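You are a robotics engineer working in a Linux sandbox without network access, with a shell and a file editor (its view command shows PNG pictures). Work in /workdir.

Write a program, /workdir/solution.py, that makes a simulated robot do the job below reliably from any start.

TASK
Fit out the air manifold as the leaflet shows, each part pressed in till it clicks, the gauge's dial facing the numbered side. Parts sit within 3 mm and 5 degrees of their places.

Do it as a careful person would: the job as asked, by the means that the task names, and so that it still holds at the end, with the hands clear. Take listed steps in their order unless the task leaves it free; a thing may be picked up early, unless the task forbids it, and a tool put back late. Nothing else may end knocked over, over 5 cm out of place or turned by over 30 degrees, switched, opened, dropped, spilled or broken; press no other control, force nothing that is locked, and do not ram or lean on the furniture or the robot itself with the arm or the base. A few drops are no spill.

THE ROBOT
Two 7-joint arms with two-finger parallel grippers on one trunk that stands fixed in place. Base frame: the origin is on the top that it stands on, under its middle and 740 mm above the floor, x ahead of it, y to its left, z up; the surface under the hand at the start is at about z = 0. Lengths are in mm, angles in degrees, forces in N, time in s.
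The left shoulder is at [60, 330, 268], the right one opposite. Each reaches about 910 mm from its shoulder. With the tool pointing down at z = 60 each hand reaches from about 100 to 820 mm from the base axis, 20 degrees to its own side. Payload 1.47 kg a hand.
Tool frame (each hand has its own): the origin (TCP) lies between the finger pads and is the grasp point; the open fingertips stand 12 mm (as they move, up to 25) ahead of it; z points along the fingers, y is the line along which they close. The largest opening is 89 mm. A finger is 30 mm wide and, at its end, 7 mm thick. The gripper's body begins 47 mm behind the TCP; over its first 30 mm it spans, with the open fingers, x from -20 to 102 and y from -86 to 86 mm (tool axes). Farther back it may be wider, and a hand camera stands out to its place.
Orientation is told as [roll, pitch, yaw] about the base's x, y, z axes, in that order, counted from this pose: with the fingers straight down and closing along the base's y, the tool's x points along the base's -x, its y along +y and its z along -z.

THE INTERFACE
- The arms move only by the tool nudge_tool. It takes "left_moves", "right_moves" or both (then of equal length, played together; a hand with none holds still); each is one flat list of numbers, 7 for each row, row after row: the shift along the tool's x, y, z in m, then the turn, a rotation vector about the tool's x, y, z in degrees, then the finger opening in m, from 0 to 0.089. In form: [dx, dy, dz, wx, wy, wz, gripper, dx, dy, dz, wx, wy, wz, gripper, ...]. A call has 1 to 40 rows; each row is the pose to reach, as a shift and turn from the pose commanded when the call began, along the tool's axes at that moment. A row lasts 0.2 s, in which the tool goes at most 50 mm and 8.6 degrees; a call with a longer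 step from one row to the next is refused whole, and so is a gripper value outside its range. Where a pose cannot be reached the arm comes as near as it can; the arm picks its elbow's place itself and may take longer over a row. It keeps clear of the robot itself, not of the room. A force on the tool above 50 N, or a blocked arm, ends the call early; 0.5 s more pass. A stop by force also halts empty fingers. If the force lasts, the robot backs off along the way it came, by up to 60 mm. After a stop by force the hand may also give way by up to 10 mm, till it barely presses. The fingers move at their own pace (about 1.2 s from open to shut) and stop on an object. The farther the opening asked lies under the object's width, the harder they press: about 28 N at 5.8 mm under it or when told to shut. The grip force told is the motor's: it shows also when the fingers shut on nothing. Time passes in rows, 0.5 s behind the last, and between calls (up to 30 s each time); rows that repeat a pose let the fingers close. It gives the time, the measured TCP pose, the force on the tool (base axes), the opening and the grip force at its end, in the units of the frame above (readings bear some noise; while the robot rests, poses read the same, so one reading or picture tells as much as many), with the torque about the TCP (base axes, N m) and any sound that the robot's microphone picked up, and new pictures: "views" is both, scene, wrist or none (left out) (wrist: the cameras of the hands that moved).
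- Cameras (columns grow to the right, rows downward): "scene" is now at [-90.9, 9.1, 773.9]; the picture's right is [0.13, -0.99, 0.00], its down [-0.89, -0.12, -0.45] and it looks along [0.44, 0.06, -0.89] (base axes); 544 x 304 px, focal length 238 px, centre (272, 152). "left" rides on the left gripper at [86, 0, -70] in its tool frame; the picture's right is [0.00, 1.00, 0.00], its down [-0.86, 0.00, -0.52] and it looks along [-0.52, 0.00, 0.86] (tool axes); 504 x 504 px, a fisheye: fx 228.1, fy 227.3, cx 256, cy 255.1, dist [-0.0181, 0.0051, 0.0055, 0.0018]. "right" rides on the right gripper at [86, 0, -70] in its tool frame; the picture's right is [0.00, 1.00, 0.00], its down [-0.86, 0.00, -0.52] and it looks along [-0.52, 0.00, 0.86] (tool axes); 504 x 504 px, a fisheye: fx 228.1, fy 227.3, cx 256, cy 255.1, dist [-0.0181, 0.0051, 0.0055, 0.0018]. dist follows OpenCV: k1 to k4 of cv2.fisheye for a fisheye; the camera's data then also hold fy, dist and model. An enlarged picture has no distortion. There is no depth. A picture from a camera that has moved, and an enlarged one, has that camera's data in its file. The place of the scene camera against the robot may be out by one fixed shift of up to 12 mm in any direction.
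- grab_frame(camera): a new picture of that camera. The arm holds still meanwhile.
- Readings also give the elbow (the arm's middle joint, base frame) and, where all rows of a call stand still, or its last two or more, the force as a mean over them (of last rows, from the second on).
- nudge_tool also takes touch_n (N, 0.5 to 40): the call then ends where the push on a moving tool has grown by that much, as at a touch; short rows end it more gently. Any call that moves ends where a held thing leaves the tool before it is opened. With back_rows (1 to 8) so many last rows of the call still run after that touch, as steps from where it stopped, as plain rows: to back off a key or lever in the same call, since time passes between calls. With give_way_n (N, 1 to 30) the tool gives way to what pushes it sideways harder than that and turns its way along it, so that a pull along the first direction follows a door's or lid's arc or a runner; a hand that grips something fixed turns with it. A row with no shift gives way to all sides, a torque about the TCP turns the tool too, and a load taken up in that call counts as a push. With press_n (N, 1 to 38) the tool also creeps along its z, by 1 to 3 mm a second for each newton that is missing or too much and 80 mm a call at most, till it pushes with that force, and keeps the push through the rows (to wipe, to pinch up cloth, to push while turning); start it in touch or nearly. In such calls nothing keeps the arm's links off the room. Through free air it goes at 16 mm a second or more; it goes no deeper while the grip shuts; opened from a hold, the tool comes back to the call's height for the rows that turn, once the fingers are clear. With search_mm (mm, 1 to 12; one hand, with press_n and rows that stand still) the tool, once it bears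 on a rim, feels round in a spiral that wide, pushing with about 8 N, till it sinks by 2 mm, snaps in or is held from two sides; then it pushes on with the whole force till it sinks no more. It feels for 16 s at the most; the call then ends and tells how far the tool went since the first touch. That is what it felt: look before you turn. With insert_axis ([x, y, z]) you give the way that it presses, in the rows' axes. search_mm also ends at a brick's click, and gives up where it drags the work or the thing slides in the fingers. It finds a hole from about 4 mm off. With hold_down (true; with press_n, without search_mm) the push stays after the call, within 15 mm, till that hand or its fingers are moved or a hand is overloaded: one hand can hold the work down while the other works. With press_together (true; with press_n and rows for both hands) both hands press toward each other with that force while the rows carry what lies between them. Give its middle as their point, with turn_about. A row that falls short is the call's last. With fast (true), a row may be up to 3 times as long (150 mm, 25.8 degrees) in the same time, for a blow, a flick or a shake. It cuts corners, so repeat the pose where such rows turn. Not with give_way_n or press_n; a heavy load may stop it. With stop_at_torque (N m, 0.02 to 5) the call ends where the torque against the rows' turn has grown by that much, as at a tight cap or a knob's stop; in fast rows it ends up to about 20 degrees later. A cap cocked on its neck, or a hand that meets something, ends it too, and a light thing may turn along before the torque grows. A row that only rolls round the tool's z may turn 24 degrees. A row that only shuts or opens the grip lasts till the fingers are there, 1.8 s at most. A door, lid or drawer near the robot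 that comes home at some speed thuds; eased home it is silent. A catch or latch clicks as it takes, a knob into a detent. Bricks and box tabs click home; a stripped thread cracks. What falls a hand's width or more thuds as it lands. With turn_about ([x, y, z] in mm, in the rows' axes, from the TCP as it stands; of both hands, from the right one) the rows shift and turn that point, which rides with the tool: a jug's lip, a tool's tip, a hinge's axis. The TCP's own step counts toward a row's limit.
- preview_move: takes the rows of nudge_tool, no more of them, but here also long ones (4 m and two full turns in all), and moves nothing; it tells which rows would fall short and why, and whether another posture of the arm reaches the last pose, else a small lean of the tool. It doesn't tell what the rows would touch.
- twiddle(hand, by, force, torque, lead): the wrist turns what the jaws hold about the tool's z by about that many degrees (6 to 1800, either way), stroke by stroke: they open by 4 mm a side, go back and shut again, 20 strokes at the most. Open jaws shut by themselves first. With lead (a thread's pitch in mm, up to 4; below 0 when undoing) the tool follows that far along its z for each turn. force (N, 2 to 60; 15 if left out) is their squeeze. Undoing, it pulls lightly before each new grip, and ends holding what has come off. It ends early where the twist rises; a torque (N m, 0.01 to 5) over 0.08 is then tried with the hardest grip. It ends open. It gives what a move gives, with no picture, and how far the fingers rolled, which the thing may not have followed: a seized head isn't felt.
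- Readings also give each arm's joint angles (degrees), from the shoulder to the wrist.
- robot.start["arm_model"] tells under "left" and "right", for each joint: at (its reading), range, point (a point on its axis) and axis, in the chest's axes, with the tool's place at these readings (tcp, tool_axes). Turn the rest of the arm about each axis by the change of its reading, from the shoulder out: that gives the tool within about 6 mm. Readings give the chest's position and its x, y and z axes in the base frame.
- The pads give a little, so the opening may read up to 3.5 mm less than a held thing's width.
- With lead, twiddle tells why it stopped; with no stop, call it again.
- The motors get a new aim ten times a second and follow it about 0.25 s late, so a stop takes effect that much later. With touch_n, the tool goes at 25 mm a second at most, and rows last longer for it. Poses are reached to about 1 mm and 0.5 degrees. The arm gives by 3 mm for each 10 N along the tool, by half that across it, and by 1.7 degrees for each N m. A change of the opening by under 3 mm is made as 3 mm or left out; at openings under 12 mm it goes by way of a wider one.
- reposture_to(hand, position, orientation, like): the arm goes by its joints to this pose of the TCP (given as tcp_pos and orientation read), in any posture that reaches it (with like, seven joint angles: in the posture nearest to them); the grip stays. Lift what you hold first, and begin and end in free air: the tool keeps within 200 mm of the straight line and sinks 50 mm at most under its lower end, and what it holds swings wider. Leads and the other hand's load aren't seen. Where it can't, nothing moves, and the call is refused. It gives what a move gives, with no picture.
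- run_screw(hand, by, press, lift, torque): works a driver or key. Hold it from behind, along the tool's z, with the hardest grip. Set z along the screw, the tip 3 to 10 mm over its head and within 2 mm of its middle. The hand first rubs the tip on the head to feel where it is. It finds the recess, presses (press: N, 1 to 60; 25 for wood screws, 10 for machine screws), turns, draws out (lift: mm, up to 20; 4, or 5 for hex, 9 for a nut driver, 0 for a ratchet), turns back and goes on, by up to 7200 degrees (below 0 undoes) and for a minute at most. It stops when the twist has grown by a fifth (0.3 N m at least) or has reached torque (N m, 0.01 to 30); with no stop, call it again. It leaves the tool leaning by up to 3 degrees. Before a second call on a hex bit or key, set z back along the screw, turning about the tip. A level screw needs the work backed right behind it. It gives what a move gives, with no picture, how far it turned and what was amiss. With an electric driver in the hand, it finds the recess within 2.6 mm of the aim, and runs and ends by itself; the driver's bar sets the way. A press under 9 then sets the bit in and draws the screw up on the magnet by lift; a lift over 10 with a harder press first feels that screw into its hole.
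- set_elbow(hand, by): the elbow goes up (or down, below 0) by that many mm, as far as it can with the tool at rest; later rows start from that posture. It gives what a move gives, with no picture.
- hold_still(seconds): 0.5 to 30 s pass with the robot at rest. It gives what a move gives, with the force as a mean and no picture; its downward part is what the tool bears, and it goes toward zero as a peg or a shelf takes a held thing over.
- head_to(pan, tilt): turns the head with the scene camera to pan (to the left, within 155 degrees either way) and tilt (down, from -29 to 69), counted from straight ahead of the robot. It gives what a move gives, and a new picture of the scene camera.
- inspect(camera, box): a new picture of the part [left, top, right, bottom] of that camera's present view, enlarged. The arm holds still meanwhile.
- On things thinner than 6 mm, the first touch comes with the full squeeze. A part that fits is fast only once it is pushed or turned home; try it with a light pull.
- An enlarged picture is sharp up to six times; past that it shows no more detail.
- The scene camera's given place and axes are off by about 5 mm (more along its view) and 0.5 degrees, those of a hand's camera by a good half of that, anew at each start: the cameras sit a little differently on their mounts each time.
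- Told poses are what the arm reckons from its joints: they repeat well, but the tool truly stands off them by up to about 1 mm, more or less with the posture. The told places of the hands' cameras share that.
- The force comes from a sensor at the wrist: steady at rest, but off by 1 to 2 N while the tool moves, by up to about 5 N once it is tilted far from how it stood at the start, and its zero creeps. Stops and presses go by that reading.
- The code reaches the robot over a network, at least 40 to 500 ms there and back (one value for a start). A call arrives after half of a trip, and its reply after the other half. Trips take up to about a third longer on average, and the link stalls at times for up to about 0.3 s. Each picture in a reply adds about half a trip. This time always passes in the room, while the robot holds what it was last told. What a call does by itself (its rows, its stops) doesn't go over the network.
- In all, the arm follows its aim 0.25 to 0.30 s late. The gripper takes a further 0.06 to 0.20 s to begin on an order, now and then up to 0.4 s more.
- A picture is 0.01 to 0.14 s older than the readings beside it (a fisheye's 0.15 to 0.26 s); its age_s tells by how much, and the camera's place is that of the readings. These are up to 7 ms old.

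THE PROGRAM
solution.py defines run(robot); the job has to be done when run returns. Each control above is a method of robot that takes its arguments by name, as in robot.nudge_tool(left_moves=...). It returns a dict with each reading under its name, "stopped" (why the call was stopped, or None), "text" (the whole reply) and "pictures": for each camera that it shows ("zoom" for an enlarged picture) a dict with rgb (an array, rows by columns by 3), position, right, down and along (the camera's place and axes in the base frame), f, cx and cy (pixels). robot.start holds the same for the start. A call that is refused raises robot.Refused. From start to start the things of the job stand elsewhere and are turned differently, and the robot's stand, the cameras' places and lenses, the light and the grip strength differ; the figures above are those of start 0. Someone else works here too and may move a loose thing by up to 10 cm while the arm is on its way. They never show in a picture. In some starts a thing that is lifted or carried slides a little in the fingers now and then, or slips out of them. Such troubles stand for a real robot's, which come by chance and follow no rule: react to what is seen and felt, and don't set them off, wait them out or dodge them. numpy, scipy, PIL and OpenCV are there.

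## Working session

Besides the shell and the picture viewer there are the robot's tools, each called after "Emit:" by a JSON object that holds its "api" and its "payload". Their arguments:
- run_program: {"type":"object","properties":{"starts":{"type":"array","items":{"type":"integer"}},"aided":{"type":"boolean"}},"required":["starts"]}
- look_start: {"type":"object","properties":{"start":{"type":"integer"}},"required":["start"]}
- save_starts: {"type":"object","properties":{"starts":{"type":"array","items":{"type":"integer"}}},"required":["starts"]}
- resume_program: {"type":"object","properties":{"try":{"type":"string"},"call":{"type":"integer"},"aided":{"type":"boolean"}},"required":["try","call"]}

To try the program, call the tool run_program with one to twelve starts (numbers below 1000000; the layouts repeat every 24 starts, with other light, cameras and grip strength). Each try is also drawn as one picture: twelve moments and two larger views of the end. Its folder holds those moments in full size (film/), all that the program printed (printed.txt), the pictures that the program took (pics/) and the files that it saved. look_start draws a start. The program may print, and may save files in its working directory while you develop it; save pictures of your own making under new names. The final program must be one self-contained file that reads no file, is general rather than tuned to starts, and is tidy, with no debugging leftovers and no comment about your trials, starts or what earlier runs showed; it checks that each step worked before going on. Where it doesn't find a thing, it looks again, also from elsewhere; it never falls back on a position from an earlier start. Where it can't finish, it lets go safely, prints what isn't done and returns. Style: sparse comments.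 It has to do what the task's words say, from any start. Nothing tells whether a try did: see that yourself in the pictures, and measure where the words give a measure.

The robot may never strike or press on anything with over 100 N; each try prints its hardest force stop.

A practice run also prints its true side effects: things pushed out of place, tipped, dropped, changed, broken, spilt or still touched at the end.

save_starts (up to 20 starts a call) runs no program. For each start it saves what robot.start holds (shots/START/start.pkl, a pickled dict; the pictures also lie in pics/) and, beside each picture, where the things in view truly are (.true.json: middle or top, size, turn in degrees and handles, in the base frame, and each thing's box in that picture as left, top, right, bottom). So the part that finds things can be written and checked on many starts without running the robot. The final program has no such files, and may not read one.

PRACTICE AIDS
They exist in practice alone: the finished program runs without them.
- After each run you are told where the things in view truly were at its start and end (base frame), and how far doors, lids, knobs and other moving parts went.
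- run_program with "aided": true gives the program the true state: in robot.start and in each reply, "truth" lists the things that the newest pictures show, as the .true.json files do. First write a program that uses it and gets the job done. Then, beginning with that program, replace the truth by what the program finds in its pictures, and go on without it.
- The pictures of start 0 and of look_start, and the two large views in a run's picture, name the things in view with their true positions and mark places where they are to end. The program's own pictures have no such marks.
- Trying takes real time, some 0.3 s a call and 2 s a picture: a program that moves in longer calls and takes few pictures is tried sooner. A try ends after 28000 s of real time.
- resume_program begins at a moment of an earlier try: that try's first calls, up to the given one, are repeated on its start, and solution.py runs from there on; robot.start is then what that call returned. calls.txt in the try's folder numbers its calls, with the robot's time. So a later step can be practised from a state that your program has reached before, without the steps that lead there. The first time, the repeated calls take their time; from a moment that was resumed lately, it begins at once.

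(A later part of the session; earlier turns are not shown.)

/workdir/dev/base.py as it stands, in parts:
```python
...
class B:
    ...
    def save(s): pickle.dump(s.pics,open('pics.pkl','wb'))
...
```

View /tmp/b.png

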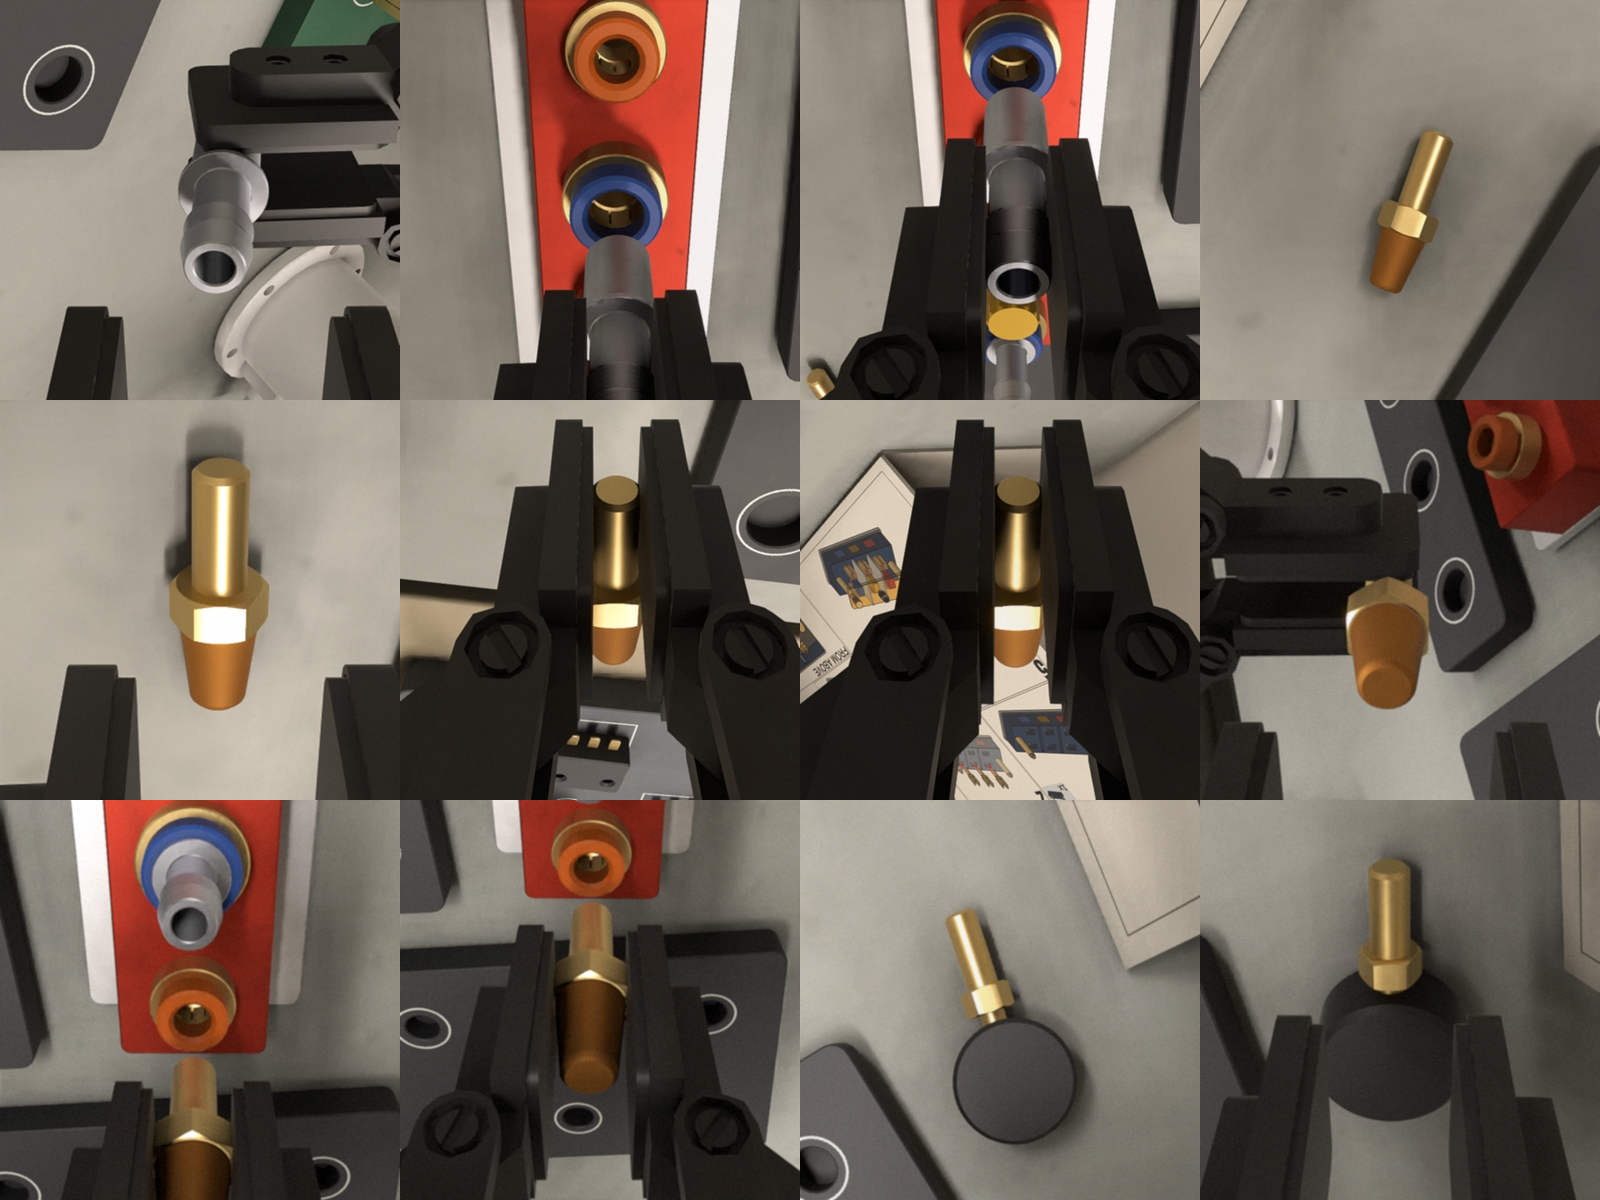

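Emit:
{"api": "run_program", "payload": {"starts": [79,70,66,30,35,75]}}

```text
start 79: the program ran to its end; ended at 1532 s after 863 calls; force stops 0; side effects: none; picture: runs/053_start79/film.png
truly, at the start (base frame, mm): red manifold block middle [311.0, 73.0, 19.0], turned -92.0 degrees; large brass cartridge middle [158.0, 244.0, 12.0], turned -4.0 degrees; blue release collet middle [415.0, 163.0, 9.0], turned -65.0 degrees; large brass cartridge middle [289.0, 373.0, 12.0], turned 7.0 degrees; blue release collet middle [420.0, 236.0, 9.0], turned -5.0 degrees; small brass cartridge middle [92.0, 114.0, 12.0], turned -129.0 degrees; orange release collet middle [155.0, 182.0, 9.0], turned 150.0 degrees; large brass cartridge middle [96.0, 207.0, 12.0], turned 62.0 degrees; blue release collet middle [221.0, -241.0, 9.0], turned 6.0 degrees; small brass cartridge middle [499.0, 346.0, 12.0], turned 132.0 degrees; orange release collet middle [81.0, -31.0, 9.0], turned 167.0 degrees; push-in hose tail middle [314.0, -234.0, 9.0], turned -25.0 degrees; push-in hose tail middle [148.0, 58.0, 9.0], turned -145.0 degrees; yellow blanking stopper middle [141.0, -18.0, 10.0], turned 80.0 degrees; sintered bronze silencer middle [396.0, 84.0, 8.0], turned 84.0 degrees; black pressure gauge middle [414.0, 18.0, 10.0], turned -98.0 degrees
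truly, at the end (base frame, mm): red manifold block middle [311.0, 70.0, 19.0], turned -92.0 degrees; large brass cartridge middle [310.0, 27.0, 36.0], turned -5.0 degrees; blue release collet middle [312.0, 107.0, 47.0], turned -158.0 degrees; large brass cartridge middle [314.0, 147.0, 36.0], turned -24.0 degrees; blue release collet middle [310.0, 27.0, 47.0], turned -37.0 degrees; small brass cartridge middle [309.0, -13.0, 36.0], turned -160.0 degrees; orange release collet middle [311.0, 67.0, 47.0], turned 178.0 degrees; large brass cartridge middle [312.0, 107.0, 36.0], turned -89.0 degrees; small brass cartridge middle [311.0, 67.0, 36.0], turned 129.0 degrees; orange release collet middle [309.0, -13.0, 47.0], turned 17.0 degrees; push-in hose tail middle [314.0, 147.0, 58.0], turned -170.0 degrees; push-in hose tail middle [310.0, 27.0, 58.0], turned 158.0 degrees; yellow blanking stopper middle [312.0, 107.0, 53.0], turned 179.0 degrees; sintered bronze silencer middle [309.0, -13.0, 57.0], turned 179.0 degrees; black pressure gauge middle [311.0, 67.0, 69.0], turned -91.0 degrees; black plunger switch middle [220.0, 543.0, 23.0], turned -91.0 degrees

start 70: the program ran to its end; ended at 1503 s after 822 calls; force stops 0; side effects: none; picture: runs/053_start70/film.png
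truly, at the start (base frame, mm): red manifold block middle [276.0, 118.0, 19.0], turned -81.0 degrees; large brass cartridge middle [373.0, 128.0, 12.0], turned 96.0 degrees; blue release collet middle [111.0, 146.0, 9.0], turned -174.0 degrees; large brass cartridge middle [375.0, 242.0, 12.0], turned -171.0 degrees; blue release collet middle [387.0, -196.0, 9.0], turned 155.0 degrees; small brass cartridge middle [109.0, 259.0, 12.0], turned 176.0 degrees; orange release collet middle [33.0, 81.0, 9.0], turned 149.0 degrees; large brass cartridge middle [467.0, 306.0, 12.0], turned -21.0 degrees; blue release collet middle [375.0, 40.0, 9.0], turned -63.0 degrees; small brass cartridge middle [389.0, 334.0, 12.0], turned 44.0 degrees; orange release collet middle [378.0, -111.0, 9.0], turned -27.0 degrees; push-in hose tail middle [303.0, -194.0, 9.0], turned -88.0 degrees; push-in hose tail middle [366.0, -28.0, 9.0], turned -36.0 degrees; yellow blanking stopper middle [102.0, 21.0, 10.0], turned 166.0 degrees; sintered bronze silencer middle [173.0, 252.0, 8.0], turned -98.0 degrees; black pressure gauge middle [241.0, -190.0, 10.0], turned -90.0 degrees
truly, at the end (base frame, mm): red manifold block middle [274.0, 116.0, 19.0], turned -81.0 degrees; large brass cartridge middle [281.0, 74.0, 36.0], turned 76.0 degrees; blue release collet middle [281.0, 74.0, 47.0], turned 91.0 degrees; large brass cartridge middle [269.0, 153.0, 36.0], turned 168.0 degrees; large brass cartridge middle [263.0, 193.0, 36.0], turned -58.0 degrees; blue release collet middle [269.0, 153.0, 47.0], turned -115.0 degrees; small brass cartridge middle [275.0, 114.0, 36.0], turned -7.0 degrees; orange release collet middle [275.0, 114.0, 47.0], turned -93.0 degrees; push-in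 hose tail middle [281.0, 74.0, 58.0], turned -179.0 degrees; push-in hose tail middle [263.0, 193.0, 58.0], turned 175.0 degrees; sintered bronze silencer middle [287.0, 35.0, 57.0], turned 100.0 degrees; black pressure gauge middle [275.0, 114.0, 69.0], turned -81.0 degrees; knurled thumb nut middle [170.0, 527.0, 23.0], turned -129.0 degrees; black plunger switch middle [170.0, 593.0, 23.0], turned -91.0 degrees; black plunger switch middle [229.0, 527.0, 23.0], turned -95.0 degrees; knurled thumb nut middle [230.0, 593.0, 23.0], turned -93.0 degrees

start 66: the program ran to its end; ended at 1348 s after 744 calls; force stops 0; side effects: none; picture: runs/053_start66/film.png
truly, at the start (base frame, mm): red manifold block middle [316.0, 364.0, 19.0], turned -93.0 degrees; large brass cartridge middle [163.0, 416.0, 12.0], turned -68.0 degrees; blue release collet middle [181.0, 68.0, 9.0], turned -114.0 degrees; large brass cartridge middle [439.0, 391.0, 12.0], turned 18.0 degrees; blue release collet middle [417.0, 337.0, 9.0], turned -25.0 degrees; small brass cartridge middle [442.0, 610.0, 12.0], turned -56.0 degrees; orange release collet middle [226.0, 671.0, 9.0], turned 93.0 degrees; large brass cartridge middle [123.0, 572.0, 12.0], turned 114.0 degrees; blue release collet middle [453.0, 178.0, 9.0], turned -107.0 degrees; small brass cartridge middle [411.0, 529.0, 12.0], turned -23.0 degrees; orange release collet middle [406.0, 245.0, 9.0], turned 160.0 degrees; push-in hose tail middle [270.0, 84.0, 9.0], turned 92.0 degrees; push-in hose tail middle [459.0, 29.0, 9.0], turned 27.0 degrees; yellow blanking stopper middle [428.0, 455.0, 10.0], turned -67.0 degrees; sintered bronze silencer middle [149.0, 632.0, 8.0], turned -92.0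 degrees; black pressure gauge middle [108.0, 210.0, 10.0], turned 95.0 degrees
truly, at the end (base frame, mm): red manifold block middle [316.0, 364.0, 19.0], turned -93.0 degrees; large brass cartridge middle [314.0, 322.0, 36.0], turned -41.0 degrees; blue release collet middle [318.0, 401.0, 47.0], turned -103.0 degrees; large brass cartridge middle [320.0, 441.0, 36.0], turned -44.0 degrees; blue release collet middle [320.0, 441.0, 47.0], turned -57.0 degrees; small brass cartridge middle [312.0, 282.0, 36.0], turned -133.0 degrees; orange release collet middle [312.0, 282.0, 47.0], turned -90.0 degrees; large brass cartridge middle [318.0, 401.0, 36.0], turned 65.0 degrees; blue release collet middle [314.0, 322.0, 47.0], turned -141.0 degrees; small brass cartridge middle [316.0, 362.0, 36.0], turned -117.0 degrees; orange release collet middle [316.0, 362.0, 47.0], turned 171.0 degrees; push-in hose tail middle [320.0, 441.0, 58.0], turned 166.0 degrees; push-in hose tail middle [314.0, 322.0, 58.0], turned 165.0 degrees; yellow blanking stopper middle [318.0, 401.0, 53.0], turned 178.0 degrees; sintered bronze silencer middle [312.0, 282.0, 57.0], turned 87.0 degrees; black pressure gauge middle [316.0, 362.0, 69.0], turned -93.0 degrees

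start 30: the program ran to its end; ended at 1263 s after 735 calls; force stops 0; side effects: none; picture: runs/053_start30/film.png
truly, at the start (base frame, mm): red manifold block middle [322.0, 289.0, 19.0], turned -92.0 degrees; large brass cartridge middle [135.0, 560.0, 12.0], turned 36.0 degrees; blue release collet middle [420.0, 241.0, 9.0], turned 126.0 degrees; large brass cartridge middle [336.0, 569.0, 12.0], turned -50.0 degrees; blue release collet middle [113.0, -35.0, 9.0], turned 164.0 degrees; small brass cartridge middle [419.0, 446.0, 12.0], turned 151.0 degrees; orange release collet middle [419.0, 123.0, 9.0], turned -28.0 degrees; large brass cartridge middle [433.0, 549.0, 12.0], turned 30.0 degrees; blue release collet middle [135.0, 151.0, 9.0], turned -123.0 degrees; small brass cartridge middle [405.0, 498.0, 12.0], turned -128.0 degrees; orange release collet middle [164.0, 267.0, 9.0], turned -8.0 degrees; push-in hose tail middle [74.0, 193.0, 9.0], turned 23.0 degrees; push-in hose tail middle [402.0, 348.0, 9.0], turned 166.0 degrees; yellow blanking stopper middle [291.0, 153.0, 10.0], turned -16.0 degrees; black pressure gauge middle [435.0, 22.0, 10.0], turned -166.0 degrees; tall brass pillar middle [460.0, 677.0, 64.0], turned 21.0 degrees
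truly, at the end (base frame, mm): red manifold block middle [321.0, 289.0, 19.0], turned -93.0 degrees; large brass cartridge middle [323.0, 326.0, 36.0], turned 18.0 degrees; blue release collet middle [325.0, 366.0, 47.0], turned 137.0 degrees; large brass cartridge middle [319.0, 246.0, 36.0], turned -69.0 degrees; blue release collet middle [319.0, 246.0, 47.0], turned -124.0 degrees; small brass cartridge middle [317.0, 206.0, 36.0], turned 73.0 degrees; orange release collet middle [321.0, 286.0, 47.0], turned 60.0 degrees; large brass cartridge middle [325.0, 366.0, 36.0], turned 12.0 degrees; blue release collet middle [323.0, 326.0, 47.0], turned 129.0 degrees; small brass cartridge middle [321.0, 286.0, 36.0], turned 139.0 degrees; orange release collet middle [317.0, 206.0, 47.0], turned -40.0 degrees; push-in hose tail middle [325.0, 366.0, 58.0], turned 83.0 degrees; push-in hose tail middle [319.0, 246.0, 58.0], turned 166.0 degrees; yellow blanking stopper middle [323.0, 326.0, 53.0], turned 178.0 degrees; sintered bronze silencer middle [317.0, 206.0, 57.0], turned 177.0 degrees; black pressure gauge middle [321.0, 286.0, 69.0], turned -93.0 degrees

start 35: the program ran to its end; ended at 1287 s after 758 calls; force stops 0; side effects: none; picture: runs/053_start35/film.png
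truly, at the start (base frame, mm): red manifold block middle [320.0, 384.0, 19.0], turned -88.0 degrees; large brass cartridge middle [143.0, 627.0, 12.0], turned -138.0 degrees; blue release collet middle [72.0, 429.0, 9.0], turned 42.0 degrees; large brass cartridge middle [170.0, 573.0, 12.0], turned -171.0 degrees; blue release collet middle [124.0, 106.0, 9.0], turned -113.0 degrees; small brass cartridge middle [429.0, 563.0, 12.0], turned 18.0 degrees; orange release collet middle [451.0, 227.0, 9.0], turned 44.0 degrees; large brass cartridge middle [445.0, 380.0, 12.0], turned -110.0 degrees; blue release collet middle [176.0, 108.0, 9.0], turned -47.0 degrees; small brass cartridge middle [447.0, 617.0, 12.0], turned 57.0 degrees; orange release collet middle [131.0, 410.0, 9.0], turned 55.0 degrees; push-in hose tail middle [363.0, 260.0, 9.0], turned 64.0 degrees; push-in hose tail middle [404.0, 437.0, 9.0], turned -95.0 degrees; yellow blanking stopper middle [166.0, 198.0, 10.0], turned -105.0 degrees; sintered bronze silencer middle [400.0, 337.0, 8.0], turned 2.0 degrees; black pressure gauge middle [96.0, 191.0, 10.0], turned -30.0 degrees
truly, at the end (base frame, mm): red manifold block middle [320.0, 385.0, 19.0], turned -88.0 degrees; large brass cartridge middle [319.0, 422.0, 36.0], turned 133.0 degrees; blue release collet middle [321.0, 342.0, 47.0], turned 58.0 degrees; large brass cartridge middle [318.0, 462.0, 36.0], turned 130.0 degrees; blue release collet middle [319.0, 422.0, 47.0], turned 8.0 degrees; small brass cartridge middle [320.0, 382.0, 36.0], turned -24.0 degrees; orange release collet middle [320.0, 382.0, 47.0], turned 105.0 degrees; large brass cartridge middle [321.0, 342.0, 36.0], turned -154.0 degrees; blue release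 collet middle [318.0, 462.0, 47.0], turned 15.0 degrees; small brass cartridge middle [322.0, 302.0, 36.0], turned -19.0 degrees; orange release collet middle [322.0, 302.0, 47.0], turned 84.0 degrees; push-in hose tail middle [321.0, 342.0, 58.0], turned 169.0 degrees; push-in hose tail middle [318.0, 462.0, 58.0], turned 169.0 degrees; yellow blanking stopper middle [319.0, 422.0, 53.0], turned -179.0 degrees; sintered bronze silencer middle [322.0, 302.0, 57.0], turned 92.0 degrees; black pressure gauge middle [320.0, 382.0, 69.0], turned -88.0 degrees

start 75: the program ran to its end; ended at 1824 s after 850 calls; force stops 0; side effects: none; picture: runs/053_start75/film.png
truly, at the start (base frame, mm): red manifold block middle [340.0, 59.0, 19.0], turned 84.0 degrees; large brass cartridge middle [447.0, 305.0, 12.0], turned -146.0 degrees; blue release collet middle [438.0, 250.0, 9.0], turned 123.0 degrees; large brass cartridge middle [124.0, 130.0, 12.0], turned 87.0 degrees; blue release collet middle [236.0, 156.0, 10.0], turned 130.0 degrees; small brass cartridge middle [61.0, 248.0, 12.0], turned -117.0 degrees; orange release collet middle [329.0, 376.0, 9.0], turned 162.0 degrees; large brass cartridge middle [222.0, 360.0, 12.0], turned 87.0 degrees; blue release collet middle [233.0, -246.0, 9.0], turned -51.0 degrees; small brass cartridge middle [468.0, 88.0, 12.0], turned 84.0 degrees; orange release collet middle [144.0, 53.0, 9.0], turned 105.0 degrees; push-in hose tail middle [108.0, -171.0, 9.0], turned -56.0 degrees; push-in hose tail middle [421.0, -58.0, 9.0], turned 153.0 degrees; yellow blanking stopper middle [106.0, -20.0, 10.0], turned 100.0 degrees; sintered bronze silencer middle [160.0, 235.0, 8.0], turned 63.0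 degrees; black pressure gauge middle [310.0, -230.0, 10.0], turned -116.0 degrees
truly, at the end (base frame, mm): red manifold block middle [339.0, 59.0, 19.0], turned 83.0 degrees; large brass cartridge middle [334.0, 21.0, 36.0], turned -102.0 degrees; blue release collet middle [334.0, 21.0, 47.0], turned -168.0 degrees; large brass cartridge middle [344.0, 101.0, 36.0], turned -11.0 degrees; blue release collet middle [344.0, 101.0, 47.0], turned -162.0 degrees; small brass cartridge middle [349.0, 141.0, 36.0], turned -3.0 degrees; orange release collet middle [349.0, 141.0, 47.0], turned 156.0 degrees; large brass cartridge middle [329.0, -18.0, 36.0], turned -101.0 degrees; blue release collet middle [329.0, -18.0, 47.0], turned 46.0 degrees; small brass cartridge middle [339.0, 61.0, 36.0], turned 3.0 degrees; orange release collet middle [339.0, 61.0, 47.0], turned -156.0 degrees; push-in hose tail middle [329.0, -18.0, 58.0], turned 163.0 degrees; push-in hose tail middle [344.0, 101.0, 58.0], turned -20.0 degrees; yellow blanking stopper middle [334.0, 21.0, 53.0], turned 173.0 degrees; sintered bronze silencer middle [349.0, 141.0, 57.0], turned 67.0 degrees; black pressure gauge middle [339.0, 61.0, 69.0], turned 83.0 degrees
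```

```bash
cd /workdir; for s in 79 70 66 30 35 75; do echo "== $s"; cat runs/053_start$s/printed.txt; done; python3 -c "
from PIL import Image
import glob
W=Image.new('RGB',(5*360,4*360))
for r,s in enumerate((70,79)):
    fs=sorted(glob.glob(f'runs/053_start{s}/pics/*.png'))[-10:]
    for i,f in enumerate(fs):
        im=Image.open(f).convert('RGB'); im.thumbnail((360,360)); W.paste(im,((i%5)*360,(2*r+i//5)*360))
W.save('/tmp/b.png')
"
```

```text
== 79
== 70
== 66
== 30
== 35
== 75
```

View /tmp/b.png

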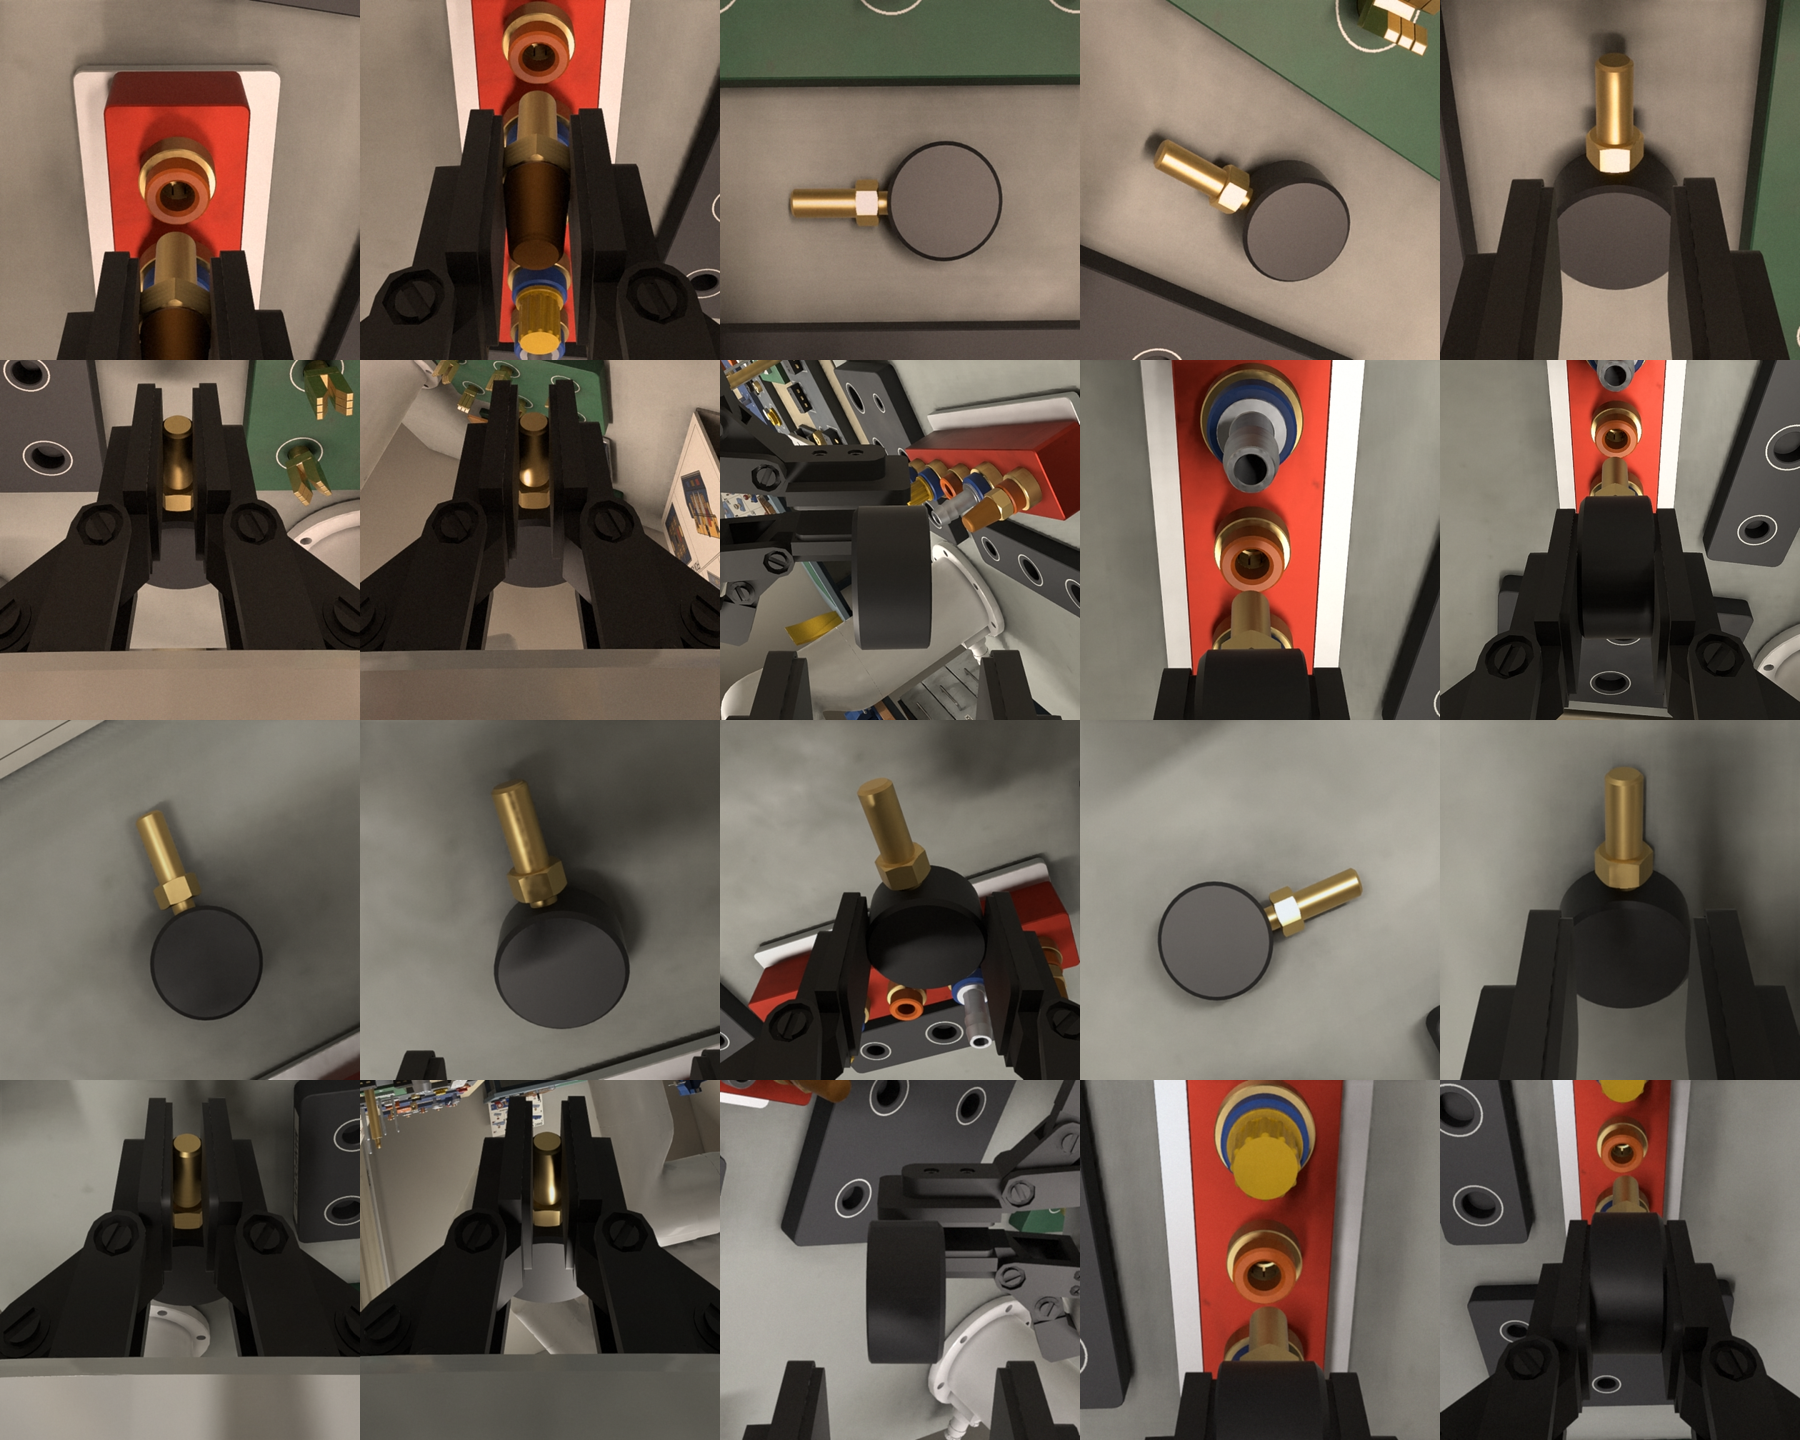

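View /workdir/runs/053_start70/film.png

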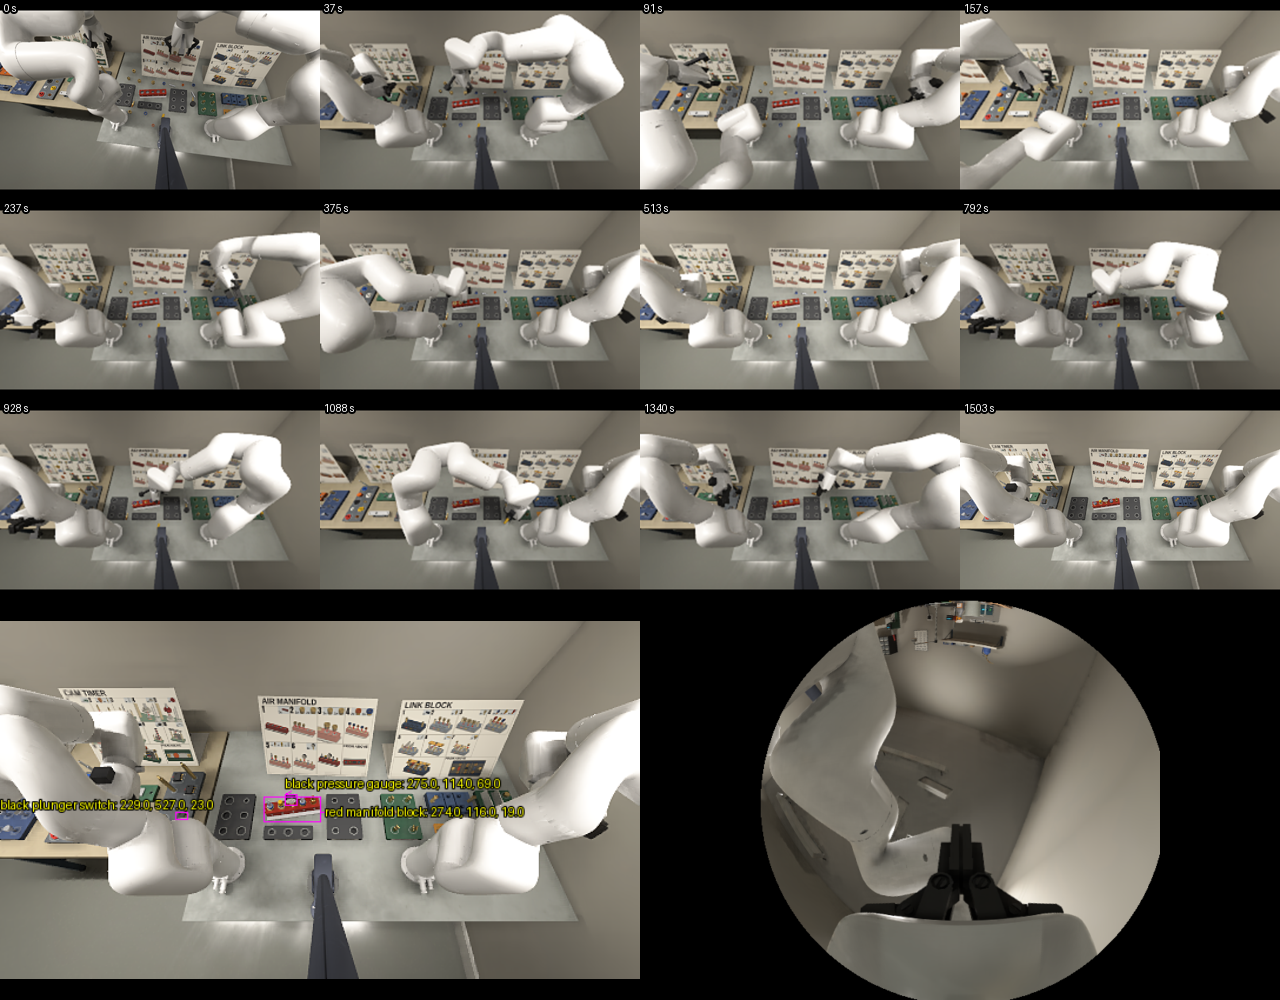

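```bash
cd /workdir; head -5 runs/053_start79/calls.txt | cut -c1-300; echo ...; tail -75 runs/053_start79/calls.txt | cut -c1-220; ls runs/053_start79/pics | grep png | tail -11
```

```text
1 3.1 s reposture_to
2 5.2 s reposture_to
3 7.1 s reposture_to
4 9.0 s reposture_to
5 10.9 s reposture_to
...
768 1413.0 s inspect
769 1416.2 s reposture_to
770 1416.3 s inspect
771 1421.4 s nudge_tool
772 1423.0 s reposture_to
773 1423.1 s preview_move
774 1424.3 s nudge_tool
775 1424.5 s inspect
776 1426.6 s nudge_tool
777 1428.6 s nudge_tool
778 1430.7 s nudge_tool
779 1432.3 s nudge_tool
780 1432.4 s inspect
781 1435.7 s reposture_to
782 1437.1 s reposture_to
783 1437.2 s preview_move
784 1438.6 s nudge_tool
785 1440.8 s nudge_tool
786 1442.4 s nudge_tool
787 1443.9 s nudge_tool
788 1447.3 s reposture_to
789 1447.4 s inspect
790 1452.4 s nudge_tool
791 1454.7 s reposture_to
792 1454.7 s preview_move
793 1456.0 s nudge_tool
794 1456.1 s inspect
795 1458.3 s nudge_tool
796 1460.8 s nudge_tool
797 1462.6 s nudge_tool
798 1464.2 s nudge_tool
799 1464.3 s inspect
800 1467.9 s reposture_to
801 1469.2 s reposture_to
802 1469.3 s inspect
803 1471.9 s nudge_tool
804 1474.1 s reposture_to
805 1476.2 s reposture_to
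806 1477.3 s reposture_to
807 1477.4 s preview_move
808 1477.5 s inspect
809 1478.7 s nudge_tool
810 1481.3 s nudge_tool
811 1483.4 s nudge_tool
812 1485.0 s nudge_tool
813 1486.5 s nudge_tool
814 1488.2 s reposture_to
815 1489.9 s reposture_to
816 1491.0 s reposture_to
817 1492.0 s reposture_to
818 1494.1 s reposture_to
819 1496.0 s reposture_to
820 1496.1 s preview_move
821 1496.2 s inspect
822 1498.3 s inspect
823 1499.9 s nudge_tool
824 1502.6 s nudge_tool
825 1503.7 s nudge_tool
826 1505.5 s nudge_tool
827 1507.0 s nudge_tool
828 1510.2 s nudge_tool
829 1512.1 s nudge_tool
830 1513.9 s nudge_tool
831 1516.0 s nudge_tool
832 1517.2 s nudge_tool
833 1518.3 s nudge_tool
834 1520.3 s nudge_tool
835 1521.4 s nudge_tool
836 1522.9 s nudge_tool
837 1524.0 s nudge_tool
838 1525.0 s nudge_tool
839 1526.9 s reposture_to
840 1528.9 s reposture_to
841 1530.4 s reposture_to
842 1531.7 s reposture_to
845_zoom.png
847_zoom.png
852_zoom.png
857_zoom.png
867_zoom.png
872_zoom.png
877_zoom.png
880_zoom.png
886_zoom.png
900_zoom.png
901_zoom.png
```

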